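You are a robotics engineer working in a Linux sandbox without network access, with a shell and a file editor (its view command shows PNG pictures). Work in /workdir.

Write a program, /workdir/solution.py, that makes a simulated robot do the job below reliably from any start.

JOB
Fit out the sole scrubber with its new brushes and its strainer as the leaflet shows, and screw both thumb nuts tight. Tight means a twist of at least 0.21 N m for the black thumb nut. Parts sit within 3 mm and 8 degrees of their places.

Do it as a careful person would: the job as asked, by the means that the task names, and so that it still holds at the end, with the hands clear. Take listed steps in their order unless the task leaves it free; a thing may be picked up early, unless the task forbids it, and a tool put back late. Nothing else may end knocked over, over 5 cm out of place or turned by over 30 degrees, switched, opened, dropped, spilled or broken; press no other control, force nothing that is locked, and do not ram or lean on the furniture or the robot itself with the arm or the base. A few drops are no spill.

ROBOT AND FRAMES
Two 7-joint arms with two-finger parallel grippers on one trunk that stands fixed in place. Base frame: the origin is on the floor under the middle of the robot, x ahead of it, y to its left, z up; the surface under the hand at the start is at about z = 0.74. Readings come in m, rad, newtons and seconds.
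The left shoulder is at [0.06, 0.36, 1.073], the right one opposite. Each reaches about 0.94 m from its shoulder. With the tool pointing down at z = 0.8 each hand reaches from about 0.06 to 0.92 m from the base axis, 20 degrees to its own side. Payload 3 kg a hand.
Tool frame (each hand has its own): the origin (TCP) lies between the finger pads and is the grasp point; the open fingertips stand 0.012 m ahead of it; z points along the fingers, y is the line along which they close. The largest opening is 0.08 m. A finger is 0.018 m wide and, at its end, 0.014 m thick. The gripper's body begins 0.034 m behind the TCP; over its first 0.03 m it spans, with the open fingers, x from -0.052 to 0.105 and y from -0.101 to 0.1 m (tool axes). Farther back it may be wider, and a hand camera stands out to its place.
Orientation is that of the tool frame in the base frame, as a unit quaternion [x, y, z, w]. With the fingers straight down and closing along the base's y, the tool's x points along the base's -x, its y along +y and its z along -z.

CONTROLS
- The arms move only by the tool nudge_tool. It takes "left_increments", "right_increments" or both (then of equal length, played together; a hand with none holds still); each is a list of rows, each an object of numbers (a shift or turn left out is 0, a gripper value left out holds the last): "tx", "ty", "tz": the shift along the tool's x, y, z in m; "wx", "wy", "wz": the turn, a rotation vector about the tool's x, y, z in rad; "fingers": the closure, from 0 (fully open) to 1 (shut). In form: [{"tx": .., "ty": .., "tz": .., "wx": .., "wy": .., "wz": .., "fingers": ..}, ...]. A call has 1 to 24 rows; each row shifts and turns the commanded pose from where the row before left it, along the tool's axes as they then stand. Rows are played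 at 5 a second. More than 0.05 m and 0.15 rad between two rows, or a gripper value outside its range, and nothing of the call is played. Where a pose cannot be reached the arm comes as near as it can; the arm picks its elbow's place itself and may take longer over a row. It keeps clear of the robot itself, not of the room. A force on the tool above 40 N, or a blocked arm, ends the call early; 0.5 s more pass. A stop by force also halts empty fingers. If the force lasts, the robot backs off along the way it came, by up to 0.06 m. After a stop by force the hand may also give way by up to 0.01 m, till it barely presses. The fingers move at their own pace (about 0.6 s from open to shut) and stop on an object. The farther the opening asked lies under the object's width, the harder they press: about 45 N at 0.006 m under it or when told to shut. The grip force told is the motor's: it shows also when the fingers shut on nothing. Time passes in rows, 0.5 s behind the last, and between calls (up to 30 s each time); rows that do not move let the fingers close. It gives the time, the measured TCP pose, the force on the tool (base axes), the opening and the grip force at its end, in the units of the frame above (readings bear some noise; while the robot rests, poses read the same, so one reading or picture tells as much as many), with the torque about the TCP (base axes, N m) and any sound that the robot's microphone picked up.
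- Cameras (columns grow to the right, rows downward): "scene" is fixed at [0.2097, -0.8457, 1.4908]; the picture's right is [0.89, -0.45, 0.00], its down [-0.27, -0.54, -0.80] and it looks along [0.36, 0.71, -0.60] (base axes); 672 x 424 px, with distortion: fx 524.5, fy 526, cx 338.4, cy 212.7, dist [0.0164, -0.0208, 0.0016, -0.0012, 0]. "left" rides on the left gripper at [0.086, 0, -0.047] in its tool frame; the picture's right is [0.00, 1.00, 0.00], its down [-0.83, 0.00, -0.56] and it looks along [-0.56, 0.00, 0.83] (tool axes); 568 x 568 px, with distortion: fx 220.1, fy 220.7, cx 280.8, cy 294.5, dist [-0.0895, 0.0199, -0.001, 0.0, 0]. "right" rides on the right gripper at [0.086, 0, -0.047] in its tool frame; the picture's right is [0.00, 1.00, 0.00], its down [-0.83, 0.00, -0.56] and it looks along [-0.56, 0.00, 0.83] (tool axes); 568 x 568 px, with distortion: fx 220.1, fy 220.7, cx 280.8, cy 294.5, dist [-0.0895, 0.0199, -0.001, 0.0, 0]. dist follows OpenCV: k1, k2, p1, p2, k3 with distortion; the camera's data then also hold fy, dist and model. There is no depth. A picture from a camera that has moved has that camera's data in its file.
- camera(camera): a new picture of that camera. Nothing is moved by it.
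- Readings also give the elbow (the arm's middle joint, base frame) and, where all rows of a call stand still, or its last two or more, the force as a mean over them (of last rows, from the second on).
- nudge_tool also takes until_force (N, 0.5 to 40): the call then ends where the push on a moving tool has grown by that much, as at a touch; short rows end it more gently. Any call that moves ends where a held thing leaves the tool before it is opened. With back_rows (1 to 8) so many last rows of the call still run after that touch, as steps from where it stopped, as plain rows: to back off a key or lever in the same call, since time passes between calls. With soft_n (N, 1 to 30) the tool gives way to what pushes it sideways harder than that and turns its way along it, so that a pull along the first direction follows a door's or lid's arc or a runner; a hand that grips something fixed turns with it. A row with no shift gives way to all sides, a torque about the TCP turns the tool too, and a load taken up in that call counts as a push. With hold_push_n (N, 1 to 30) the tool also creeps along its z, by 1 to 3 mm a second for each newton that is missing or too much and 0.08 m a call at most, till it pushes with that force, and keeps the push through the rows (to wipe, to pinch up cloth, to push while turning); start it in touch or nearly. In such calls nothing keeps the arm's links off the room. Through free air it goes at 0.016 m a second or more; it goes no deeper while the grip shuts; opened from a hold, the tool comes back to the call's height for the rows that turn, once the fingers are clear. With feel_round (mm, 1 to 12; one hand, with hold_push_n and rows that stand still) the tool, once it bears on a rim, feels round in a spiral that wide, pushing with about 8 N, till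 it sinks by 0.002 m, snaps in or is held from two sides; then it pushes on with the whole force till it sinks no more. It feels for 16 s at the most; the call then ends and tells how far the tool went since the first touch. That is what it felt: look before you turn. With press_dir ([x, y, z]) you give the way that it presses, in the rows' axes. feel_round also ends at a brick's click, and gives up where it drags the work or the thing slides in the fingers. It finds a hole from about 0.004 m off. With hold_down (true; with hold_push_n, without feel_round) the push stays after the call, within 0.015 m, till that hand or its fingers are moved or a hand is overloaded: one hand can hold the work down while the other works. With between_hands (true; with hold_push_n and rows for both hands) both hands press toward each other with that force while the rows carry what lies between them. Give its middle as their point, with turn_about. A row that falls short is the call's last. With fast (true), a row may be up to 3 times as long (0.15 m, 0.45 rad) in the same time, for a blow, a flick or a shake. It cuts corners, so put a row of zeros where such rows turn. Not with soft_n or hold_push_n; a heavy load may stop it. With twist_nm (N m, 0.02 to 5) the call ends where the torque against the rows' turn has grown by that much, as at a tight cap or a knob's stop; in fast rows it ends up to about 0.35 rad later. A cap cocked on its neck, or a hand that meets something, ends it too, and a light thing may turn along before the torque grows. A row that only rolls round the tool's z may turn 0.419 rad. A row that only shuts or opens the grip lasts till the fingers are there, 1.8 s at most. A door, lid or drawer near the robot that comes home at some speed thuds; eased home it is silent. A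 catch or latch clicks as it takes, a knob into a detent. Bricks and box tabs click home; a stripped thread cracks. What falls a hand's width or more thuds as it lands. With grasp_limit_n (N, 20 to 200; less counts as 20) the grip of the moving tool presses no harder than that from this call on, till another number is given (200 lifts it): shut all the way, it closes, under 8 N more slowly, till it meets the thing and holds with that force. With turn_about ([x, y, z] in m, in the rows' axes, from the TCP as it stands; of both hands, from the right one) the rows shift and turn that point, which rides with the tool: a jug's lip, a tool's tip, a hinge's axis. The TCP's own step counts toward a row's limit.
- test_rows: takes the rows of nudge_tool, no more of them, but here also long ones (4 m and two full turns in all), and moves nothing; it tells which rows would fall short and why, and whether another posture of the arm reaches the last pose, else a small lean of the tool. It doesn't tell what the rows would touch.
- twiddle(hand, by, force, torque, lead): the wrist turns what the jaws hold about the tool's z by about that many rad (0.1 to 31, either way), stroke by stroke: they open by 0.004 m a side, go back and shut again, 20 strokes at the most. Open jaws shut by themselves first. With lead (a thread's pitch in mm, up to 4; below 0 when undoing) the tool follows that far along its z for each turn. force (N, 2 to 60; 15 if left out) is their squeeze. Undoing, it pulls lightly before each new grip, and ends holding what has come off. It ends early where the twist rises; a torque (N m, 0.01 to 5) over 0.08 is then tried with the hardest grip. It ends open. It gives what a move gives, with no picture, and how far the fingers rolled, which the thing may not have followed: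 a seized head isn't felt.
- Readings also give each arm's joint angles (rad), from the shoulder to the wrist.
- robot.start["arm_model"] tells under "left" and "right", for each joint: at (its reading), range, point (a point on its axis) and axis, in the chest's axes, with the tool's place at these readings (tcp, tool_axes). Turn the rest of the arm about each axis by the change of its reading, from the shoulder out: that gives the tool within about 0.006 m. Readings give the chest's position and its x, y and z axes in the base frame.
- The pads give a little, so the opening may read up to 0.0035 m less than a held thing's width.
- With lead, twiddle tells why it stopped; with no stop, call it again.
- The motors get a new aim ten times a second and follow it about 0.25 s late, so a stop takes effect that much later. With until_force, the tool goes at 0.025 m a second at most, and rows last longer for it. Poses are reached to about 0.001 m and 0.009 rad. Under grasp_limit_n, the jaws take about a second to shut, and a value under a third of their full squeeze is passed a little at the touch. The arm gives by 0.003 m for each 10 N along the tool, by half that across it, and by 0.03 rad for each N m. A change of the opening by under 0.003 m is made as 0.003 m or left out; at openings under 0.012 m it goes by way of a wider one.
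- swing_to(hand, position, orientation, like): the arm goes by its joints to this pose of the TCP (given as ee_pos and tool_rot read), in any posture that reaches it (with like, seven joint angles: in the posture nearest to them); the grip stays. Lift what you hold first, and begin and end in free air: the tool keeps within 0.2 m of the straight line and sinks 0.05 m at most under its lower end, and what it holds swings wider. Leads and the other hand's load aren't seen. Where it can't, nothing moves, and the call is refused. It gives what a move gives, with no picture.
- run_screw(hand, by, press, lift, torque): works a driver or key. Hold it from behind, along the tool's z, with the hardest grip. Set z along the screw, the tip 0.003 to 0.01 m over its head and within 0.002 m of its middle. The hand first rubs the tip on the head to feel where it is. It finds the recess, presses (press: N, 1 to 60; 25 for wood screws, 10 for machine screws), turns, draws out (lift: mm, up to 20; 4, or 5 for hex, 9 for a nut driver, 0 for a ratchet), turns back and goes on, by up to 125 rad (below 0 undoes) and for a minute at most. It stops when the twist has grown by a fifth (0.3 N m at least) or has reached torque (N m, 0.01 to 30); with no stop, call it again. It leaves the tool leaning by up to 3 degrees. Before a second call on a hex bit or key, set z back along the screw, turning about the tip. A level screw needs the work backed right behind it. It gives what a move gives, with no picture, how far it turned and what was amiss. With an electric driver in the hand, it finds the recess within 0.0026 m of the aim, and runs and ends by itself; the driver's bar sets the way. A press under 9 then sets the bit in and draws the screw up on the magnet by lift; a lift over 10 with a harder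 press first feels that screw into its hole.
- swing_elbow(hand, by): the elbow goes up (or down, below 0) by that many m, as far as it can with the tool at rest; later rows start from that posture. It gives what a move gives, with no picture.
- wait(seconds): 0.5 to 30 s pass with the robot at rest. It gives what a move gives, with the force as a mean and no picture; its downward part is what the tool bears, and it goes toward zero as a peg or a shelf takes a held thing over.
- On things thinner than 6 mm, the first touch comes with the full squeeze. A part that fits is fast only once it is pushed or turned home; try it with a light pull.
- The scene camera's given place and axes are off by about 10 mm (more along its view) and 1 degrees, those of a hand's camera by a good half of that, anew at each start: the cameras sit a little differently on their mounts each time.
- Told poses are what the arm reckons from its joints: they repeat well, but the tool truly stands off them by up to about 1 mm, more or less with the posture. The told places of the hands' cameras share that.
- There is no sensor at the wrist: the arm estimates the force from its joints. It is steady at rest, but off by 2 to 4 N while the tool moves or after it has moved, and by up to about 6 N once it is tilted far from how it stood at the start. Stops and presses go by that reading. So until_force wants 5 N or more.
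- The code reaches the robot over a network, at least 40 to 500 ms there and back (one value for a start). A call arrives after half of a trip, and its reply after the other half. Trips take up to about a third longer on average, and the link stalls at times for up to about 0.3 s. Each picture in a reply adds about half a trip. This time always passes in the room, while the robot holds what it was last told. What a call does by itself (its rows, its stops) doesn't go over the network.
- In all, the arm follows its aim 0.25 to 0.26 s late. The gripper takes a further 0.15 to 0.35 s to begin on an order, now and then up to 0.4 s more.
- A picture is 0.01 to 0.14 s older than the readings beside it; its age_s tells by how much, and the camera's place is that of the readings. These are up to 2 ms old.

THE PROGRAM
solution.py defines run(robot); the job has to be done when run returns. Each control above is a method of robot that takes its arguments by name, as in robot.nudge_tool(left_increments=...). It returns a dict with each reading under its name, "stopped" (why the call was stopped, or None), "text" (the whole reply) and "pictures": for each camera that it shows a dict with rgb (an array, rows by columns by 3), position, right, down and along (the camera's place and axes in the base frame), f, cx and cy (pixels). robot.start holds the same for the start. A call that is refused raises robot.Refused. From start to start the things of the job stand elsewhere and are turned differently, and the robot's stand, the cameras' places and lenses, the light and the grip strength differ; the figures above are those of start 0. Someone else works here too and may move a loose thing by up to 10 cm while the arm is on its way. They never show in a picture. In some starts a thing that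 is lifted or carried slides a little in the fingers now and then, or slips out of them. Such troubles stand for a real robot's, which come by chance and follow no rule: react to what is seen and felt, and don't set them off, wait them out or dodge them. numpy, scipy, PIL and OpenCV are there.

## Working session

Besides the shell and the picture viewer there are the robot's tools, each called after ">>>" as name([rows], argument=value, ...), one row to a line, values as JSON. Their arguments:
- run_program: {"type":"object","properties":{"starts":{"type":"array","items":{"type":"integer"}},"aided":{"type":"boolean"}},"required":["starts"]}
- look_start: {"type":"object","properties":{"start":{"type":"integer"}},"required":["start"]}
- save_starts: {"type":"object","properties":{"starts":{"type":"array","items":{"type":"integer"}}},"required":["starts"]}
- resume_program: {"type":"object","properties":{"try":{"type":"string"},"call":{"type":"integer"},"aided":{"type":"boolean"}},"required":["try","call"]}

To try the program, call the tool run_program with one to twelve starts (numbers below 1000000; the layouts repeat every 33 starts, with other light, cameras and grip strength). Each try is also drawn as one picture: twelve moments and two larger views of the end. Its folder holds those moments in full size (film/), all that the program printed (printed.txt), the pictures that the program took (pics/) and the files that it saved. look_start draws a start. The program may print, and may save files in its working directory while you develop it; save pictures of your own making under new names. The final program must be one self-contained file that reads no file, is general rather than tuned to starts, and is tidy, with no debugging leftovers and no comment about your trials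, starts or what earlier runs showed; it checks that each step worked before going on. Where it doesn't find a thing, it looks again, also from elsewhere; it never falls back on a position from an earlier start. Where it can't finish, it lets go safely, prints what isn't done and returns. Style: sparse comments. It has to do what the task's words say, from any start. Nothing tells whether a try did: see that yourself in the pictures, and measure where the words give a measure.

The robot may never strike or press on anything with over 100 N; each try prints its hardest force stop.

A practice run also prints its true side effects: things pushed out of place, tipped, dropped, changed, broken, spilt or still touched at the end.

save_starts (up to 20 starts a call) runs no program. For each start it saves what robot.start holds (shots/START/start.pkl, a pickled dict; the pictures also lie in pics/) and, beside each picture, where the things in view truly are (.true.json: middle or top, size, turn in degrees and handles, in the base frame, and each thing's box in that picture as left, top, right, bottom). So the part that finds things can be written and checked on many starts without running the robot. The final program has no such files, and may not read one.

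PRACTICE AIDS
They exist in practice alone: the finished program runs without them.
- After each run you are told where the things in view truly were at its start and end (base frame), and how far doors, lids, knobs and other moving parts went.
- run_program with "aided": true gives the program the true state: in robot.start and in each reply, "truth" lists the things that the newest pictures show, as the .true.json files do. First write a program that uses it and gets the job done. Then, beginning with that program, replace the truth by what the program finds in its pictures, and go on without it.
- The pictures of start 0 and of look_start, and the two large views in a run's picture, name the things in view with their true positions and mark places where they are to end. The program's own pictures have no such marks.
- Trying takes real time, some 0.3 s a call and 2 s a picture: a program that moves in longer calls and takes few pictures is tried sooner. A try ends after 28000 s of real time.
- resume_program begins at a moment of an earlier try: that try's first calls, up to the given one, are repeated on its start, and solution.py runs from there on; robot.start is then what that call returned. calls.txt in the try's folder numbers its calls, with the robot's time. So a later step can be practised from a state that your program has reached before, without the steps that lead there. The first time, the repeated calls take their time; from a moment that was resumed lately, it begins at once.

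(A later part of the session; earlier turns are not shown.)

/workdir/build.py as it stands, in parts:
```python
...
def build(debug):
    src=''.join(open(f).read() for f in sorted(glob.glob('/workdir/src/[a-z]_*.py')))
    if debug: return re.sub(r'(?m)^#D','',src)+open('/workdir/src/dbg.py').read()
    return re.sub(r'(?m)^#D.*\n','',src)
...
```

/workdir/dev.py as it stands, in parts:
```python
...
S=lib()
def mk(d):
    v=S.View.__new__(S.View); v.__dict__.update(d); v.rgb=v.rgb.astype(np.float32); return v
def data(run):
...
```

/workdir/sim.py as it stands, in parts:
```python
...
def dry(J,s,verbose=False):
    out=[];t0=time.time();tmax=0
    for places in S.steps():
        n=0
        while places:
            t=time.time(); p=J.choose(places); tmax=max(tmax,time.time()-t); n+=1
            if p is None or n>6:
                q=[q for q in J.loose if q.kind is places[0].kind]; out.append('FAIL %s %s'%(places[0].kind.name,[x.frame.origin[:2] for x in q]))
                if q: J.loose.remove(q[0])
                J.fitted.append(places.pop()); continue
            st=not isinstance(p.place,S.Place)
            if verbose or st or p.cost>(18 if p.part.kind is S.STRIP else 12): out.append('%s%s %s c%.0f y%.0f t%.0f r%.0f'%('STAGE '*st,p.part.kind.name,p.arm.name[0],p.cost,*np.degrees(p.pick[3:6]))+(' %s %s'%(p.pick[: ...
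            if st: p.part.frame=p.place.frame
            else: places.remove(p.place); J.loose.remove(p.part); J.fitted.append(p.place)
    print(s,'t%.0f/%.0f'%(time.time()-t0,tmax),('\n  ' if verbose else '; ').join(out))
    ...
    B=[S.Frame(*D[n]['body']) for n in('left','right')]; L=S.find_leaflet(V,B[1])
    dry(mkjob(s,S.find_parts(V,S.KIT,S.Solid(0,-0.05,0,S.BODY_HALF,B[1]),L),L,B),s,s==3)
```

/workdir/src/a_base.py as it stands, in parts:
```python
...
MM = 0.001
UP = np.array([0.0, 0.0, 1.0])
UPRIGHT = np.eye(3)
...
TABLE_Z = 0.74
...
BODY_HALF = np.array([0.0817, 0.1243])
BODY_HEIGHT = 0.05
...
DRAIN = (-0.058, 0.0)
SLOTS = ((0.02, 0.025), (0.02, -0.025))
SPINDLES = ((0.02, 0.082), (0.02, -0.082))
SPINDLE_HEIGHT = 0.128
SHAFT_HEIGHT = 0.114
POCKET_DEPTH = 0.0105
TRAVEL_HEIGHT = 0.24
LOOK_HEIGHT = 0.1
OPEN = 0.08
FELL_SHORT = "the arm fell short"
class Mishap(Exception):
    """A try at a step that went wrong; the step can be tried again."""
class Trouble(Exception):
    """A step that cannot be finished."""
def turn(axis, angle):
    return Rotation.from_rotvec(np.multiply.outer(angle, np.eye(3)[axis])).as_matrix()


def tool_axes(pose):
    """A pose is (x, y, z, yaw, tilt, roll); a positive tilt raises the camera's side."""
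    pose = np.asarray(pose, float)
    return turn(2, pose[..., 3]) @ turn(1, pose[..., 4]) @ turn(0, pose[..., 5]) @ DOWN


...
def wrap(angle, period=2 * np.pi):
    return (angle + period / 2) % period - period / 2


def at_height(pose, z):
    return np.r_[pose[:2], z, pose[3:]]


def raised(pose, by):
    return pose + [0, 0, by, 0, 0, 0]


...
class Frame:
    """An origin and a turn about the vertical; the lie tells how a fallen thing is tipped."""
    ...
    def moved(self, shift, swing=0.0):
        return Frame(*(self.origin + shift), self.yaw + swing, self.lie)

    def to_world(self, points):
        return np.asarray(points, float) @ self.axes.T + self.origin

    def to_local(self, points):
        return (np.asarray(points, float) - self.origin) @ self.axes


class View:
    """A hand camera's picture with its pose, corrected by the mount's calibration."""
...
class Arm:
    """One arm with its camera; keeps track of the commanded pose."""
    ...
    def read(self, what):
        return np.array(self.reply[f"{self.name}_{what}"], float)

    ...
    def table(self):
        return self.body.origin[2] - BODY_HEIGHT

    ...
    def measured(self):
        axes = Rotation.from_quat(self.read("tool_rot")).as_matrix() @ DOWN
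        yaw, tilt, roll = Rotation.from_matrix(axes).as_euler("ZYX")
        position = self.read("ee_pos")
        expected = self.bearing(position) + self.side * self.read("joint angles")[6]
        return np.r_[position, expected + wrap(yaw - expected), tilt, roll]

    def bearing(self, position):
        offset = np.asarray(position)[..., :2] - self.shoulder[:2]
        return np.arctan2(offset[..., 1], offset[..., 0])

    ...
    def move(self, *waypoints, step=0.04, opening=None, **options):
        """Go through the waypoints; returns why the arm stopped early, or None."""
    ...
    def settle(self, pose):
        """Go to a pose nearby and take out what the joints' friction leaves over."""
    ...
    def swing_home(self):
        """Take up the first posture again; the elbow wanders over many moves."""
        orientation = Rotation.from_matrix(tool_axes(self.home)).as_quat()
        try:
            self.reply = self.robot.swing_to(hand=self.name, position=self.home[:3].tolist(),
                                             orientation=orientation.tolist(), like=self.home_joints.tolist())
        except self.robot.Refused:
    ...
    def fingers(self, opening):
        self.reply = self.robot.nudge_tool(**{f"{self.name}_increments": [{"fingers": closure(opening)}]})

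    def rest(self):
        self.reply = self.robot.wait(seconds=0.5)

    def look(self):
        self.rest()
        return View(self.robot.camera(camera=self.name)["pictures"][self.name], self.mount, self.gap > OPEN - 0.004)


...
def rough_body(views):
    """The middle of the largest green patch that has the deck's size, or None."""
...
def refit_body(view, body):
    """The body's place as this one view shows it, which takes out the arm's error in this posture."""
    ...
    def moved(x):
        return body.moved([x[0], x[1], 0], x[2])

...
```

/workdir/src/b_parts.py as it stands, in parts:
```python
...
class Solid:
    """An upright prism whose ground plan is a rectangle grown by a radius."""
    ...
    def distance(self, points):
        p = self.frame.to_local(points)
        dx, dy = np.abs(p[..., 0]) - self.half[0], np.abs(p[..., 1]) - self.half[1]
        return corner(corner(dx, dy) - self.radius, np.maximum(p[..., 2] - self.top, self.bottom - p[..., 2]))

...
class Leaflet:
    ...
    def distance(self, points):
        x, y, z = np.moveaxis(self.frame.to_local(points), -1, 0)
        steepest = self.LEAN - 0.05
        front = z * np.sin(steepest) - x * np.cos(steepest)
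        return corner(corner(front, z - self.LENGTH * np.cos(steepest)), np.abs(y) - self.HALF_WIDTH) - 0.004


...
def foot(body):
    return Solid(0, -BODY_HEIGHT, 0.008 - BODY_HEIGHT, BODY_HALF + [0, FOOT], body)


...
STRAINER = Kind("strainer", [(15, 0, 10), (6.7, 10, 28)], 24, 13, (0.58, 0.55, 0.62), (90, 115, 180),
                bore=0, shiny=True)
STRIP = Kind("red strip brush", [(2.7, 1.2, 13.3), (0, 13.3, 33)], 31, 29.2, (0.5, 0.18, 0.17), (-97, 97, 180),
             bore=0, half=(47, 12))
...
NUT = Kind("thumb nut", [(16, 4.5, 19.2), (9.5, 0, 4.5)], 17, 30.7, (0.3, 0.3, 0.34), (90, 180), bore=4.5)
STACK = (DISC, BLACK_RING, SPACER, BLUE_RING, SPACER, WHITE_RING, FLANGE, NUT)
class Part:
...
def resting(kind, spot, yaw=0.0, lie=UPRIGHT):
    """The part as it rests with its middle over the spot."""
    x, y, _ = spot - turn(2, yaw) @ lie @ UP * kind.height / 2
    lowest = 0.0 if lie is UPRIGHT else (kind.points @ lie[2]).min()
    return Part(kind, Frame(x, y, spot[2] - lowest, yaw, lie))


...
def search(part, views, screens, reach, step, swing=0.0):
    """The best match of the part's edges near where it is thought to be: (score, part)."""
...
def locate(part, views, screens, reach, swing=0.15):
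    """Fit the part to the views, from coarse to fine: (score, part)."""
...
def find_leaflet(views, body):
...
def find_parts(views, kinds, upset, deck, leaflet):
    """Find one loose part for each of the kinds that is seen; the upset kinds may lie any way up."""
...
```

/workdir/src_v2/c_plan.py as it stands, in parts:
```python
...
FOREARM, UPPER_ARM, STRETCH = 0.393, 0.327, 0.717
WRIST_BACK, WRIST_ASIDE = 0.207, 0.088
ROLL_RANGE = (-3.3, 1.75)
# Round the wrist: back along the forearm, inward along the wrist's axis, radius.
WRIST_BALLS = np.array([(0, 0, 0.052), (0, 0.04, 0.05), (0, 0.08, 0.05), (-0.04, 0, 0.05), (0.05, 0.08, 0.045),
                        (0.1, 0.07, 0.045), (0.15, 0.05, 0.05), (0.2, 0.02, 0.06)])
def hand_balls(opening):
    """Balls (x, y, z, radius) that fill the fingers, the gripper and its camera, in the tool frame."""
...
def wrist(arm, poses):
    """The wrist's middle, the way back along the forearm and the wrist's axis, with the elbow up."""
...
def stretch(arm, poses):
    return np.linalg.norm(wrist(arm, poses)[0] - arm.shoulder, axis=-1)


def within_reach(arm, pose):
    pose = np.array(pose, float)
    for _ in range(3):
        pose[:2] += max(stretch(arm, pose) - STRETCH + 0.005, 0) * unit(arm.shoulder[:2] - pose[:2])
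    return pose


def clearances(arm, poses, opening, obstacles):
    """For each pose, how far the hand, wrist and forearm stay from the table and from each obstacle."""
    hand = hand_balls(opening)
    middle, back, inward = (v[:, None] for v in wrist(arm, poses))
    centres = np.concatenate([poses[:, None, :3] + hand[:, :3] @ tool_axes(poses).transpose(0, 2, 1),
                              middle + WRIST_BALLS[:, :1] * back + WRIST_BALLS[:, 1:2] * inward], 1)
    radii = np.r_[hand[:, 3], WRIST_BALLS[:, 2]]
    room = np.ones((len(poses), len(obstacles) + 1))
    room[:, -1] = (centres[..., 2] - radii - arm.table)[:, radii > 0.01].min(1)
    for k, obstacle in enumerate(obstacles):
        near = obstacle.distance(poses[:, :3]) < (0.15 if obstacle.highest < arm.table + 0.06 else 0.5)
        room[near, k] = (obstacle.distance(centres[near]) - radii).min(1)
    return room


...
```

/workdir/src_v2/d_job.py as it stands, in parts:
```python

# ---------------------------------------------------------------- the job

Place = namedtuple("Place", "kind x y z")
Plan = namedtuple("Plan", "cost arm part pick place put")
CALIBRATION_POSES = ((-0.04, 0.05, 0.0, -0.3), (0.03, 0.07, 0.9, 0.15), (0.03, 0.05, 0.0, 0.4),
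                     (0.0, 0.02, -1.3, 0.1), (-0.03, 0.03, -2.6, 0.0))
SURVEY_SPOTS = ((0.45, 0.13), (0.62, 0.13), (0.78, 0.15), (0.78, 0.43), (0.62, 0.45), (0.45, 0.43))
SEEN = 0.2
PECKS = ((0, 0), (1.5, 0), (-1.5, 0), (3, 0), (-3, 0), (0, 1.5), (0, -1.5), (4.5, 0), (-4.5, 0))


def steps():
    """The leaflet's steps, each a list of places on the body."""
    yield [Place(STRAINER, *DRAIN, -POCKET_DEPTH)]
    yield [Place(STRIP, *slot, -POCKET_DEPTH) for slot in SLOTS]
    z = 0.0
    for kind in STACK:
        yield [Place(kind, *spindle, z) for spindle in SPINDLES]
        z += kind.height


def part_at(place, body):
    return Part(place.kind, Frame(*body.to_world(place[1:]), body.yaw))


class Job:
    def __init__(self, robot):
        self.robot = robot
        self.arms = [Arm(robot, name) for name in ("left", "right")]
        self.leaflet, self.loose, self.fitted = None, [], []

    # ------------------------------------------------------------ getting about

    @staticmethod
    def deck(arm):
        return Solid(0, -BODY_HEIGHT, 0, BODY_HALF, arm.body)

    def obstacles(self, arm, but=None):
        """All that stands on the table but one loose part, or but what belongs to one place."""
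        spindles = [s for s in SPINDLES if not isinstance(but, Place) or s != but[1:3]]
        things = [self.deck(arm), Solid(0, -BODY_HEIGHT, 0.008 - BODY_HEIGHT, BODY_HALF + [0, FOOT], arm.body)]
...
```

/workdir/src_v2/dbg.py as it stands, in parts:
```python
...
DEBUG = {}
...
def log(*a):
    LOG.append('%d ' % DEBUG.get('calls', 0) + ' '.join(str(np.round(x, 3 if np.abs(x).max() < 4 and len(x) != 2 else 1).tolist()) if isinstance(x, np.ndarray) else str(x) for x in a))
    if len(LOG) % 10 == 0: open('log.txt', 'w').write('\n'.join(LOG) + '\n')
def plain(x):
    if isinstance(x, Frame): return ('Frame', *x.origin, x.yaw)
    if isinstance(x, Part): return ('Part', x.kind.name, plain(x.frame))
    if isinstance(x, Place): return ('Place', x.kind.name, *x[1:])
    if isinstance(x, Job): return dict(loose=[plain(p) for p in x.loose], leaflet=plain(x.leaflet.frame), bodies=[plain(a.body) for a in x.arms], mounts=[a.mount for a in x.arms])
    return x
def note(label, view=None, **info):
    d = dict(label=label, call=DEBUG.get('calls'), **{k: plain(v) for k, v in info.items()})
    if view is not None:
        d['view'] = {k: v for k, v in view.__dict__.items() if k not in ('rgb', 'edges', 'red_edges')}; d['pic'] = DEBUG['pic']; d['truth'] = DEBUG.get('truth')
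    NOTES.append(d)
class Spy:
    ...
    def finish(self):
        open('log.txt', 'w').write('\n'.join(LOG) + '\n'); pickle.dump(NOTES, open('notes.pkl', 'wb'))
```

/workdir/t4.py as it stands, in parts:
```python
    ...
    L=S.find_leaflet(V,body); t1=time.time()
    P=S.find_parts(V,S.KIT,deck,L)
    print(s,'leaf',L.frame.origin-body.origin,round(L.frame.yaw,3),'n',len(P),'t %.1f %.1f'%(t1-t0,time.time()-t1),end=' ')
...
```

```bash
cd /workdir && python - <<'EOF'
p='src/c_plan.py'; s=open(p).read()
a=s.index("def clearances(")
s=s[:a]+'''def clearances(arm, poses, opening, obstacles, target=None):
    """For each pose, how far the hand, wrist and forearm stay from each obstacle, the target and the table.

    The fingers may come as near to the last two as they like.
    """
    hand = hand_balls(opening)
    middle, back, inward = (v[:, None] for v in wrist(arm, poses))
    centres = np.concatenate([poses[:, None, :3] + hand[:, :3] @ tool_axes(poses).transpose(0, 2, 1),
                              middle + WRIST_BALLS[:, :1] * back + WRIST_BALLS[:, 1:2] * inward], 1)
    radii = np.r_[hand[:, 3], WRIST_BALLS[:, 2]]
    room = np.ones((len(poses), len(obstacles) + 2))
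    for k, obstacle in enumerate(obstacles):
        near = obstacle.distance(poses[:, :3]) < (0.25 if obstacle.highest < arm.table + 0.06 else 0.5)
        room[near, k] = (obstacle.distance(centres[near]) - radii).min(1)
    centres, radii = centres[:, radii > 0.01], radii[radii > 0.01]
    if target is not None:
        room[:, -2] = (target.distance(centres) - radii).min(1)
    room[:, -1] = (centres[..., 2] - radii - arm.table).min(1)
    return room


def pose_costs(arm, poses, opening, obstacles, target=None):
    """What speaks against each pose; infinite where it is out of reach or touches something."""
    flat = poses.reshape(-1, 6)
    twist = arm.side * (flat[:, 3] - arm.bearing(flat))
    span = np.maximum(stretch(arm, flat), stretch(arm, raised(flat, LOOK_HEIGHT)))
    fit = (span < STRETCH) & (twist > TWIST_RANGE[0]) & (twist < TWIST_RANGE[1])
    room = np.zeros((len(flat), len(obstacles) + 2))
    room[fit] = clearances(arm, flat[fit], opening, obstacles, target)
    costs = (3 * ((np.maximum(0.016 - room, 0) / 0.01) ** 2).sum(1) + (np.maximum(span - 0.68, 0) / 0.025) ** 2
             + 0.3 * flat[:, 3] ** 2 + 0.1 * twist ** 2 + 8 * flat[:, 4] ** 2)
#D    DEBUG['room'] = room
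    return np.where(room.min(1) > 0.0025, costs, np.inf).reshape(poses.shape[:-1])


def grasps_for(kind, tilts):
    """Rows of (offset along the part, tilt, roll)."""
    offsets = [0.0] if kind.round else np.linspace(-0.036, 0.036, 13)
    return np.array(list(product(offsets, tilts, [0.0])))


def grip_poses(part, grasps):
    """For each grasp, the tool's poses at every yaw that the part allows."""
    kind, frame = part.kind, part.frame
    yaws = YAWS if kind.round and not part.on_side else wrap(frame.yaw, np.pi) + np.pi * np.arange(-1, 2)
    offset, tilt, roll, yaw = np.broadcast_arrays(*grasps.T[..., None], yaws)
    x, y, z = frame.to_world(UP * (kind.grip_height if part.upright else kind.waist))
    if not part.upright:
        z = max(z + 0.004, frame.to_world(kind.points)[:, 2].min() + 0.014)
    tips = 0.012 * (np.cos(tilt) - 1) + 0.009 * np.abs(np.sin(tilt))
    return np.stack([x + offset * np.cos(yaw), y + offset * np.sin(yaw), z + tips, yaw, tilt, roll], -1)


def setting_down(part, pick):
    """The attitude that best sets the part upright once it is taken so, without letting it fall far.

    Returns (cost, the tool's pose at no yaw with the part's middle over a spot at the origin).
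    """
    kind, grip, attitudes = part.kind, tool_axes(pick * [0, 0, 0, 1, 1, 0]), tool_axes(ATTITUDES)
    heights = attitudes[:, 2]
    upness = heights @ (part.frame.axes[:, 2] @ grip)
    lean = np.arccos(np.clip(np.abs(upness) if kind.reversible else upness, -1, 1))
    standing = -(heights @ ((part.frame.to_world(kind.points) - pick[:3]) @ grip).T).min(1)
    hand = hand_balls(part.width + 0.012)
    lowest = np.maximum(standing, (1.25 * hand[:, 3] - heights @ hand[:, :3].T).max(1))
    costs = (lean / 0.2) ** 2 + ((lowest - standing) / 0.01) ** 2
    k = costs.argmin()
    x, y, _ = attitudes[k] @ ((pick[:3] - part.middle) @ grip)
    return costs[k], np.r_[x, y, lowest[k], ATTITUDES[k, 3:]]
'''
s=s.replace("ROLL_RANGE = (-3.3, 1.75)\n",'''TWIST_RANGE = (-3.3, 1.75)
YAWS = np.radians(np.arange(-230, 231, 10))
TILTS = np.radians(np.arange(-30, 61, 5))
ATTITUDES = np.radians([(0, 0, 0, 0, tilt, 0) for tilt in range(-50, 66, 5)]
                       + [(0, 0, 0, 0, 0, roll) for roll in range(-60, 61, 5)])
''')
open(p,'w').write(s)

open('src/d_job.py','w').write('''

# ---------------------------------------------------------------- the job

Place = namedtuple("Place", "kind x y z")
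Plan = namedtuple("Plan", "cost arm part pick put place laid", defaults=(None, None))
CALIBRATION_POSES = ((-0.04, 0.05, 0.0, -0.3), (0.03, 0.07, 0.9, 0.15), (0.03, 0.05, 0.0, 0.4),
                     (0.0, 0.02, -1.3, 0.1), (-0.03, 0.03, -2.6, 0.0))
SURVEY_SPOTS = ((0.45, 0.13), (0.62, 0.13), (0.78, 0.15), (0.78, 0.43), (0.62, 0.45), (0.45, 0.43))
PECKS = 1.2 * MM * np.array(sorted(product(range(-3, 4), (-1, 0, 1), [0]), key=lambda p: p[0] ** 2 + 2 * p[1] ** 2))
THREAD_LENGTH, THREAD_TURN, PITCH = 0.007, 39.0, 1.25
TIGHT = 0.3
TRIES = 8


def steps():
    """The leaflet's steps, each a list of places on the body."""
    yield [Place(STRAINER, *DRAIN, -POCKET_DEPTH)]
    yield [Place(STRIP, *slot, -POCKET_DEPTH) for slot in SLOTS]
    z = 0.0
    for kind in STACK:
        yield [Place(kind, *spindle, z) for spindle in SPINDLES]
        z += kind.height


def part_at(place, body):
    return Part(place.kind, Frame(*body.to_world(place[1:]), body.yaw))


def release_opening(kind):
    return kind.width + (0.006 if kind is STRIP else 0.012)


def depths(place):
    """Heights over the seat: where the part can first touch, under which it is in, and where it is let go."""
    if place.z < 0:
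        return -place.z, 0.005, -0.002
    tip = SPINDLE_HEIGHT - place.z
    if place.kind is NUT:
        return tip, THREAD_LENGTH + 0.0033, THREAD_LENGTH - 0.004
    return tip, SHAFT_HEIGHT - 0.008 - place.z, max(tip - 0.029 - place.kind.grip_height, 0)


class Job:
    def __init__(self, robot):
        self.robot = robot
        self.arms = [Arm(robot, name) for name in ("left", "right")]
        self.leaflet, self.loose, self.fitted, self.upset = None, [], [], set()

    @property
    def open_places(self):
        return [place for places in steps() for place in places if place not in self.fitted]

    # ------------------------------------------------------------ getting about

    @staticmethod
    def deck(arm):
        return Solid(0, -BODY_HEIGHT, 0, BODY_HALF, arm.body)

    def obstacles(self, arm, but=None):
        """All that stands on the table but one loose part, or but the spindle of one place."""
        spindles = [s for s in SPINDLES if not isinstance(but, Place) or s != but[1:3]]
        things = [self.deck(arm), foot(arm.body)]
        things += [Solid(0.006, 0, SPINDLE_HEIGHT, frame=Frame(*arm.body.to_world([*s, 0]), 0)) for s in spindles]
        things += [part_at(p, arm.body).hull for p in self.fitted if p.z < 0 or p[1:3] in spindles]
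        things += [part.hull for part in self.loose if part is not but]
        return things + [self.leaflet] * (self.leaflet is not None)

    def route(self, arm, goal):
        """Waypoints up, across and down to the goal."""
        tall = [thing for thing in self.obstacles(arm) if thing.highest > arm.table + 0.1]
        for extra in (0.0, 0.03, 0.06, 0.09):
            ends = [at_height(pose, max(pose[2], arm.table + TRAVEL_HEIGHT + extra)) for pose in (arm.pose, goal)]
            path = np.array([within_reach(arm, pose) for pose in np.linspace(*ends, 25)])
            if (clearances(arm, path, OPEN, tall).min() > 0.02
                    and (self.leaflet is None or self.leaflet.distance(path[:, :3]).min() > 0.1)):
                break
        return [*(ends if np.allclose(path, np.linspace(*ends, 25)) else path[::6]), goal]

    def unwind(self, arm):
#D        log('  unwind', arm.read('joint angles'))
        arm.move(*self.route(arm, arm.home))
        arm.swing_home()

    def travel(self, arm, goal, opening=None):
        """Returns why the arm stopped early, or None."""
        stopped = arm.move(*self.route(arm, goal), opening=opening)
        if stopped == FELL_SHORT:
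#D            log('  SHORT', arm.pose, goal, [l for l in arm.reply['text'].splitlines() if 'short' in l])
            self.unwind(arm)
            stopped = arm.move(*self.route(arm, goal), opening=opening)
#D        if stopped: log('  TRAVEL', stopped, arm.pose, goal)
        return stopped

    def park(self, arm):
        pose = np.array([0.48, arm.side * 0.62, TABLE_Z + 0.3, 0, 0, 0])
        if np.abs(arm.pose - pose).max() > 0.03:
            self.travel(arm, pose)

    def use(self, arm):
        self.park(self.arms[self.arms[0] is arm])
        if abs(arm.read("joint angles")[2]) > 1.0:
            self.unwind(arm)

    # ------------------------------------------------------------ looking round

    def find_body(self):
        body = rough_body([View(self.robot.start["pictures"][arm.name], arm.mount) for arm in self.arms])
        for arm in self.arms:
            arm.body = body or Frame(0, 0, TABLE_Z + BODY_HEIGHT, 0)
        for arm, x in product(self.arms, (0.5, 0.65)):
            if body is None:
                self.use(arm)
                self.travel(arm, np.array([x, arm.side * 0.1, TABLE_Z + 0.34, 0, 0, 0]))
                body = rough_body([arm.look()])
        if body is None:
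            raise Trouble("the scrubber's body is not to be seen")
        for arm in self.arms:
            arm.body = body

    def calibrate(self, arm):
        """Find the camera's mount and the body from views of the deck and one light touch on it."""
        self.use(arm)
        views = []
        for height in (0.195, 0.24):
            for x, y, yaw, tilt in CALIBRATION_POSES:
                pose = np.r_[arm.body.to_world([x, arm.side * y, height]), arm.side * yaw, tilt, 0]
                self.travel(arm, within_reach(arm, pose), OPEN)
                views.append(arm.look())
            _, body, good = calibrate(views, arm.body)
            if good:
                break
        else:
            raise Trouble(f"the {arm.name} camera does not make out the deck's edges")
        pose = np.r_[body.to_world([-0.045, arm.side * 0.07, 0.024]), 0, 0, 0]
        self.travel(arm, pose, opening=0.02)
        touched = arm.move(raised(pose, -0.024), step=0.002, until_force=5)
        arm.rest()
        deck_z = arm.measured()[2] - 0.012 if touched else None
        arm.mount, arm.body, _ = calibrate(views, body, deck_z)
#D        log('cal', arm.name, arm.mount * 1000, arm.body.origin, round(arm.body.yaw, 4), bool(touched))

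    def survey(self, shift=0.0):
        """Find the loose parts afresh, and the leaflet if it is not yet known."""
        views = []
        for arm in sorted(self.arms, key=lambda arm: abs(arm.pose[1])):
            self.use(arm)
            for x, y in SURVEY_SPOTS:
                pose = np.array([x - abs(shift), arm.side * (y + shift), arm.table + 0.25, 8 * shift, 0, 0])
                self.travel(arm, within_reach(arm, pose), OPEN)
                views.append(arm.look())
#D                note('sv', views[-1])
        self.leaflet = self.leaflet or find_leaflet(views, arm.body)
        if self.leaflet is None:
            raise Trouble("the leaflet's stand is not to be seen")
        kinds = [place.kind for place in self.open_places]
        self.loose = find_parts(views, kinds, self.upset, self.deck(arm), self.leaflet)
#D        log('survey', len(self.loose), 'of', len(kinds), *[(p.kind.name, int(np.degrees(np.arccos(p.frame.lie[2, 2])))) for p in self.loose if not p.upright]); note('survey', job=self)

    # ------------------------------------------------------------ planning

    def pick_options(self, arm, part, grasps):
        poses = grip_poses(part, grasps)
        return poses, pose_costs(arm, poses, part.width + 0.012, self.obstacles(arm, part), part.hull)

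    def put_options(self, arm, place, grasps):
        poses = raised(grip_poses(part_at(place, arm.body), grasps), depths(place)[2])
        return poses, pose_costs(arm, poses, release_opening(place.kind), self.obstacles(arm, place))

    def direct_plan(self, part, place):
        """The best way to bring an upright part to its place in one grip."""
        grasps, plans = grasps_for(part.kind, [0.0] if part.kind is NUT else TILTS), []
        for arm in self.arms:
            picks, pick_costs = self.pick_options(arm, part, grasps)
            puts, put_costs = self.put_options(arm, place, grasps)
            costs = pick_costs.min(1) + put_costs.min(1) + (0 if part.upright else np.inf)
            k = costs.argmin()
            plans.append(Plan(costs[k], arm, part, picks[k, pick_costs[k].argmin()], puts[k, put_costs[k].argmin()],
                              place))
        return min(plans, key=lambda plan: plan.cost)

    def staging_plan(self, part, place):
        """The best way to lay a part down, as upright as may be, where it can then be taken well."""
        options = []
        for arm in self.arms:
            picks, costs = self.pick_options(arm, part, grasps_for(part.kind, TILTS))
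            for pick, cost in zip(picks[np.isfinite(costs)], costs[np.isfinite(costs)]):
                extra, put = setting_down(part, pick)
                options.append(Plan(cost + extra, arm, part, pick, put))
        if not options:
            return None
        plan = min(options, key=lambda plan: plan.cost)
        arm, obstacles = plan.arm, self.obstacles(plan.arm, part)
        spots = np.array(list(product(np.arange(0.38, 0.77, 0.03), np.arange(-0.54, 0.55, 0.03), [arm.table])))
        room = np.min([obstacle.distance(spots) for obstacle in obstacles], 0) - part.kind.radius
        way = np.linalg.norm(spots - part.middle, axis=1)
        for spot in spots[np.argsort(way - 20 * np.minimum(room, 0.06))][:80]:
            puts = np.c_[spot + turn(2, YAWS) @ plan.put[:3], YAWS, np.tile(plan.put[4:], (len(YAWS), 1))]
            costs = pose_costs(arm, puts, part.width + 0.012, obstacles) - 8 * plan.put[4] ** 2
            laid = resting(part.kind, spot, YAWS[costs.argmin()])
            if costs.min() < 10 and self.direct_plan(laid, place).cost < 20:
                return plan._replace(put=puts[costs.argmin()], laid=laid)
        return None

    def choose(self, places):
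        parts = [part for part in self.loose if part.kind is places[0].kind]
        if not parts:
            raise Mishap("none is to be seen")
        plans = {(part, place): self.direct_plan(part, place) for part in parts for place in places}
        count = min(len(parts), len(places))
        pairings = [[plans[pair] for pair in zip(some, others)]
                    for some in permutations(parts, count) for others in combinations(places, count)]
        pairing = min(pairings, key=lambda pairing: sum(min(plan.cost, 100) for plan in pairing))
        plan = min(pairing, key=lambda plan: plan.cost)
        if plan.cost > 20:
            staged = [staged for staged in (self.staging_plan(part, plan.place) for part in parts) if staged]
            plan = min([plan, *staged], key=lambda plan: plan.cost + 15 * (plan.place is None))
        if np.isinf(plan.cost):
            raise Mishap("the hands cannot get at it")
        return plan

    # ------------------------------------------------------------ handling

    def take(self, plan):
        """Look at the part closely and grip it. Returns where its origin then is in the tool's frame."""
        arm, part, opening = plan.arm, plan.part, plan.part.width + 0.012
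        self.use(arm)
        if self.travel(arm, raised(plan.pick, LOOK_HEIGHT), OPEN):
            raise Mishap("the hand did not get there")
        view = arm.look()
        score, seen = locate(part, [view], [self.deck(arm)], 0.008)
#D        note('pick', view, part=seen); log(' look %.2f' % score, (seen.frame.origin - part.frame.origin)[:2] * 1000, 'q', arm.read('joint angles').round(1), 'w %.0f' % wrist_error(arm))
        if score < 0.2:
            raise Mishap("it is no longer where it was")
        pose = np.r_[seen.frame.to_world(part.frame.to_local(plan.pick[:3])), plan.pick[3:]]
        pose[3] += seen.frame.yaw - part.frame.yaw
        arm.move(raised(pose, LOOK_HEIGHT - 0.01), opening=opening)
        if arm.move(pose, step=0.005, until_force=8) and arm.pose[2] > pose[2] + 0.002:
#D            log(' DESCENT', (arm.pose - pose) * 1000, arm.read('contact_force')); note('blocked', arm.look())
            raise Mishap("something is in the hand's way")
        arm.fingers(0)
#D        note('grip', arm.look(), part=seen, gap=arm.gap, pose=arm.measured()); log(' gap %.1f' % ((arm.gap - part.width) * 1000), (arm.measured() - pose)[:3] * 1000, arm.read('grasp_force'))
        if abs(arm.gap - part.width) > 0.003:
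            arm.fingers(opening)
            raise Mishap("the fingers did not close on it")
        grip = arm.measured()
        return (seen.frame.origin - grip[:3]) @ tool_axes(grip) * [1, 0, 1]

    def carry(self, arm, goal):
        stopped = arm.move(raised(arm.pose, 0.03), step=0.015) or self.travel(arm, goal)
        if not arm.holding:
#D            note('lost', arm.look())
            raise Mishap("it slipped from the fingers")
        if stopped:
            raise Mishap("the hand did not get there")

    def lay_down(self, arm, pose):
        if np.linalg.norm(arm.pose[:3] - pose[:3]) > 0.04:
            self.travel(arm, raised(pose, 0.04))
        if arm.holding:
            arm.move(pose, step=0.004, until_force=6)
#D            log(' laid', (arm.measured() - pose) * 1000); note('laid', arm.look())
            arm.fingers(arm.gap + 0.012)

    def insert(self, arm, place, seated):
        """Lower the part into its place; where it meets a rim, try a little to the side."""
        first, inside, last = depths(place)
        arm.move(raised(seated, first + 0.015))
        height = seated[2] + first + 0.006
        for peck in PECKS:
            aim = seated + np.r_[turn(2, seated[3]) @ peck, 0, 0, 0]
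            arm.settle(at_height(aim, height))
            stopped = arm.move(raised(aim, last), step=0.004, until_force=8)
            arm.rest()
#D            log(' in', (peck[:2] * 1000).round(1), bool(stopped), (arm.measured() - seated)[:3] * 1000, round(inside * 1000), arm.read('contact_force'))
#D            if not peck.any(): note('in', arm.look())
            if not arm.holding:
                raise Mishap("it slipped from the fingers")
            if arm.measured()[2] < seated[2] + inside:
                return
            height = arm.pose[2] + 0.004
            arm.move(at_height(arm.pose, height), step=0.01)
        raise Mishap("it does not go into its place")

    def twiddle(self, arm, by):
        """Returns how far the fingers rolled and whether the twist asked for was reached."""
        arm.reply = self.robot.twiddle(hand=arm.name, by=by, force=30, torque=TIGHT * (1 if by > 0 else 3),
                                       lead=np.sign(by) * PITCH)
        arm.pose = arm.measured()
#D        log(' twiddle', arm.reply['stopped'], arm.reply['fingers rolled'], arm.pose[:3], arm.gap)
        return arm.reply["fingers rolled"], "torque" in (arm.reply["stopped"] or "")

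    def screw(self, arm):
        """Run the nut down till it is tight twice over; one that binds early or never is taken off again."""
        rolled, tight = 0.0, 0
        for _ in range(8):
            more, reached = self.twiddle(arm, 20)
            rolled, tight = rolled + more, tight + 1 if reached else 0
            if tight == 2 or rolled > 2 * THREAD_TURN:
                break
        if tight == 2 and rolled > 0.8 * THREAD_TURN:
            return
        for _ in range(4):
            if not arm.holding:
                self.twiddle(arm, -20)
        raise Mishap("it does not run down its thread")

    def is_seated(self, arm, place, view):
        """Whether the part shows at its seat, and better there than anywhere above it."""
        seat = part_at(place, refit_body(view, arm.body))
        screens = [self.deck(arm)] * (place.z < 0)
        score, *others = (search(Part(seat.kind, seat.frame.moved(z * UP)), [view], screens, 0.002, 0.0007)[0]
                          for z in (0, *np.arange(0.009, depths(place)[0] + 0.003, 0.004)))
#D        note('done', view, place=place, body=arm.body); log(' seated %.2f %.2f' % (score, max(others)))
        return score > max(0.18, *others)

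    def put(self, plan, held):
        arm, place = plan.arm, plan.place
        over = within_reach(arm, at_height(plan.put, arm.table + TRAVEL_HEIGHT))
        self.carry(arm, over)
        view = arm.look()
        body = refit_body(view, arm.body)
#D        note('over', view, gap=arm.gap, body=body); log(' body', (body.origin - arm.body.origin)[:2] * 1000, round(body.yaw - arm.body.yaw, 4), 'q', arm.read('joint angles').round(1), 'w %.0f' % wrist_error(arm))
        seated = plan.put + [0, 0, 0, body.yaw - arm.body.yaw, 0, 0]
        seated[:3] = body.to_world(place[1:]) - tool_axes(seated) @ held
        self.insert(arm, place, seated)
        if place.kind is NUT:
            self.screw(arm)
        arm.fingers(release_opening(place.kind))
        arm.move(at_height(arm.pose, over[2] - 0.03))
        for yaw in (over[3], 0.0, -1.2 * arm.side):
            self.travel(arm, within_reach(arm, np.r_[over[:3], yaw, over[4:] * (yaw == over[3])]), OPEN)
            if self.is_seated(arm, place, arm.look()):
                return
#D        log(' NOT SEATED'); return
        raise Trouble(f"a {place.kind.name} is not down in its place")

    def carry_out(self, plan):
        arm = plan.arm
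        try:
            held = self.take(plan)
            if plan.place:
                self.put(plan, held)
                self.fitted.append(plan.place)
            else:
                self.carry(arm, raised(plan.put, 0.04))
                self.lay_down(arm, plan.put)
                self.loose.append(plan.laid)
            self.loose.remove(plan.part)
        finally:
            if arm.holding:
                self.lay_down(arm, plan.pick)
            if arm.pose[2] < arm.table + LOOK_HEIGHT:
                arm.move(raised(arm.pose, LOOK_HEIGHT))

    def fit(self, places):
        kind, why = places[0].kind, "it could not be set upright"
        for attempt in range(TRIES + len(places)):
            try:
                plan = self.choose([place for place in places if place not in self.fitted])
#D                log(kind.name, plan.arm.name, '%.1f' % plan.cost, plan.pick, plan.put, 'Place' if plan.place else 'STAGE')
                self.carry_out(plan)
                if all(place in self.fitted for place in places):
                    return
                if not plan.part.upright:
                    self.survey()
            except Mishap as mishap:
#D                log(' MISHAP', mishap)
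#D                if 'cannot get' in str(mishap) and 'cannot get' in str(why): break
                why = mishap
                self.upset.add(kind)
                self.survey(0.03 * (attempt % 3 - 1))
        raise Trouble(f"a {kind.name} could not be fitted: {why}")

    def work(self):
        self.find_body()
        for arm in self.arms:
            self.calibrate(arm)
        self.survey()
        for places in steps():
            self.fit(places)


def run(robot):
#D    robot = Spy(robot)
    job = Job(robot)
    try:
        job.work()
    except Trouble as trouble:
        print(f"Stopped: {trouble}. Not fitted:", ", ".join(place.kind.name for place in job.open_places))
#D    except Exception:
#D        import traceback; print(traceback.format_exc()[-600:])
    for arm in job.arms:
        job.park(arm)
#D    robot.finish()
''')
p='src/dbg.py'; s=open(p).read()
s=s.replace("return ('Frame', *x.origin, x.yaw)","return ('Frame', *x.origin, x.yaw) + (() if x.lie is UPRIGHT else (x.lie,))")
s+='''def wrist_error(arm):
    m = arm.robot.start['arm_model'][arm.name]; q = arm.read('joint angles'); p = np.array(m['point'][5], float)
    for k in range(4, -1, -1):
        p = Rotation.from_rotvec(np.array(m['axis'][k]) * (q[k] - m['at'][k])).apply(p - m['point'][k]) + m['point'][k]
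    return 1000 * np.linalg.norm(p + arm.robot.start['chest position'] - wrist(arm, arm.measured())[0])
KIT = [place.kind for places in steps() for place in places]
'''
open(p,'w').write(s)
p='dev.py'; s=open(p).read()
s=s.replace("v.__dict__.update(d);","v.hand_open=True; v.__dict__.update(d);")
open(p,'w').write(s)
p='t4.py'; s=open(p).read()
s=s.replace("S.KIT,deck,L","S.KIT,(),deck,L"); open(p,'w').write(s)
p='sim.py'; s=open(p).read()
s=s.replace("S.KIT,S.Solid","S.KIT,(),S.Solid").replace("t=time.time(); p=J.choose(places); tmax","t=time.time()\n            try: p=J.choose(places)\n            except S.Mishap: p=None\n            tmax").replace("st=not isinstance(p.place,S.Place)","st=p.place is None").replace("if st: p.part.frame=p.place.frame","if st: J.loose.remove(p.part); J.loose.append(p.laid)")
open(p,'w').write(s)
EOF
python build.py && python t4.py 0 3 10 12 15 20 26 27 29 31 && python sim.py 0 10 20 26 31; cat t9.py
```

```text
1235 lines
0 leaf [ 0.244 -0.01  -0.05 ] -0.091 n 19 t 0.8 8.4 strips [array([ 0.4, -1.4]), array([-0. ,  1.4])] worst 1.5 mm 0.008
   low 0.33 black ring; 0.33 white ring; 0.35 black ring | margin 0.09 white ring splash disc; 0.11 clamp flange splash disc | false 0.21 strainer 0.27 0.16; 0.19 strainer 0.28 -0.47
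3 leaf [ 0.25  0.   -0.05] 0.002 n 19 t 0.7 7.9 strips [array([1.8, 1.4]), array([0.2, 0. ])] worst 2.3 mm 0.003
   low 0.35 black ring; 0.39 black ring; 0.43 blue ring | margin 0.17 black ring thumb nut; 0.2 clamp flange splash disc | false 0.17 clamp flange 0.36 0.76; 0.16 strainer 0.67 0.76
10 leaf [ 0.256  0.004 -0.05 ] -0.007 n 19 t 0.7 7.5 strips [array([-1. , -0.7]), array([0.2, 0.3])] worst 1.7 mm 0.007
   low 0.38 clamp flange; 0.39 black ring; 0.42 strainer | margin 0.16 clamp flange splash disc; 0.17 strainer clamp flange | false 0.2 strainer 0.29 -0.61; 0.19 red strip brush 0.86 -0.62
12 leaf [ 0.233 -0.017 -0.05 ] 0.0 n 19 t 0.7 8.3 strips [array([1.3, 0.2]), array([-0.7, -0.4])] worst 3.6 mm 0.010
   low 0.31 black ring; 0.31 strainer; 0.31 white ring | margin 0.11 white ring splash disc; 0.15 strainer clamp flange | false 0.19 strainer 0.35 -0.54; 0.17 strainer 0.41 -0.52
15 leaf [ 0.25 -0.   -0.05] -0.001 n 19 t 0.7 8.3 strips [array([ 1.3, -1.5]), array([-0., -0.])] worst 2.2 mm 0.008
   low 0.4 black ring; 0.4 blue ring; 0.41 strainer | margin 0.16 strainer clamp flange; 0.19 white ring splash disc | false 0.2 strainer 0.29 -0.61; 0.17 strainer 0.33 0.71
20 leaf [ 0.256 -0.013 -0.05 ] -0.019 n 19 t 0.7 9.7 strips [array([-1.3,  0.5]), array([-1.2,  0.8])] worst 1.8 mm 0.015
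   low 0.38 black ring; 0.42 white ring; 0.44 blue ring | margin 0.16 black ring thumb nut; 0.16 white ring splash disc | false 0.21 strainer 0.28 0.14; 0.21 strainer 0.28 -0.14
26 leaf [ 0.253  0.02  -0.05 ] -0.032 n 19 t 0.6 7.2 strips [array([-0. ,  1.6]), array([ 0.2, -0.6])] worst 1.8 mm 0.008
   low 0.27 white ring; 0.36 black ring; 0.38 white ring | margin 0.1 white ring splash disc; 0.13 white ring splash disc | false 0.21 strainer 0.36 -0.71; 0.15 strainer 0.4 0.63
27 leaf [ 0.253  0.094 -0.05 ] 0.023 n 19 t 0.7 8.0 strips [array([ 0.3, -1.2]), array([1. , 0.9])] worst 2.4 mm 0.010
   low 0.35 black ring; 0.4 white ring; 0.43 black ring | margin 0.15 strainer clamp flange; 0.16 white ring splash disc | false 0.22 strainer 0.29 -0.62; 0.16 strainer 0.39 -0.61
29 leaf [ 0.257  0.066 -0.05 ] -0.022 n 19 t 0.7 7.1 strips [array([-0.9,  0.5]), array([-0.2,  0.1])] worst 1.6 mm 0.008
   low 0.41 white ring; 0.43 black ring; 0.43 black ring | margin 0.14 white ring splash disc; 0.16 white ring splash disc | false 0.19 strainer 0.29 0.61; 0.14 strainer 0.33 0.74
31 leaf [ 0.259  0.046 -0.05 ] -0.034 n 19 t 0.7 7.8 strips [array([-0.2, -0.5]), array([-0.2, -1.6])] worst 2.5 mm 0.020
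   low 0.35 clamp flange; 0.37 strainer; 0.38 clamp flange | margin 0.12 clamp flange splash disc; 0.12 strainer clamp flange | false 0.19 white ring 0.29 -0.62; 0.16 strainer 0.4 -0.61
0 t16/6 FAIL strainer [array([0.827, 0.109])]; FAIL red strip brush [array([ 0.795, -0.119])]
10 t22/9 FAIL strainer [array([ 0.549, -0.155])]; FAIL red strip brush [array([ 0.777, -0.301])]; spacer r c20 y200 t40 r0
20 t18/8 FAIL strainer [array([0.794, 0.149])]; FAIL red strip brush [array([ 0.817, -0.107])]; FAIL blue ring [array([0.847, 0.033])]
26 t21/10 FAIL strainer [array([ 0.616, -0.31 ])]; FAIL red strip brush [array([0.781, 0.147])]
31 t21/9 FAIL strainer [array([ 0.774, -0.046])]; FAIL red strip brush [array([ 0.91 , -0.307])]; spacer r c14 y200 t40 r0
from dev import *
import types,time
LAY=pickle.load(open('lay.pkl','rb'))
def setup(s):
    R=types.SimpleNamespace(start=pickle.load(open(f'shots/{s}/start.pkl','rb')))
    arms=[S.Arm(R,n) for n in('left','right')]
    body=S.Frame(*LAY[s][0],0)
    for a in arms:a.body=body
    parts=[S.Part(NM[t['name']],S.Frame(*t['centre'][:2],0.74,np.radians(t['yaw']-90))) for t in truth(s)]
    fix=[S.Leaflet(S.Frame(*(LAY[s][1]+np.array([0.008,0,0,0])))),S.Solid(0,-0.05,0,S.BODY_HALF,body),S.Solid(0,-0.05,-0.042,S.BODY_HALF+[0,0.02],body)]+[S.Solid(0.006,0,0.128,(0,0),S.Frame(*body.to_world([*p,0]),0)) for p in S.SPINDLES]
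    return arms,body,parts,fix
if __name__=='__main__':
  for s in range(33):
    arms,body,parts,fix=setup(s)
    for p in parts:
        obs=fix+[q.hull for q in parts if q is not p]; G=S.grasps_for(p.kind); P=S.grip_poses(p,G); best=[]
        for a in arms:
            c=S.pose_costs(a,P,p.kind.width+0.012,obs); i=c.argmin()
            best.append((c.min(),a.name,P.reshape(-1,6)[i],S.DEBUG['room'][i].min(),S.stretch(a,P.reshape(-1,6)[i]),G[i//P.shape[1]][0]))
        b=min(best,key=lambda b:b[0])
        if b[0]>4.5: print(s,p.kind.name,p.frame.origin[:2],'%.1f %s yaw %.0f tilt %.0f room %.1f span %.3f off %.3f'%(b[0],b[1],*np.degrees(b[2][3:5]),b[3]*1000,b[4],b[5]), '' if p.kind.round else round(np.degrees(p.frame.yaw)))
```

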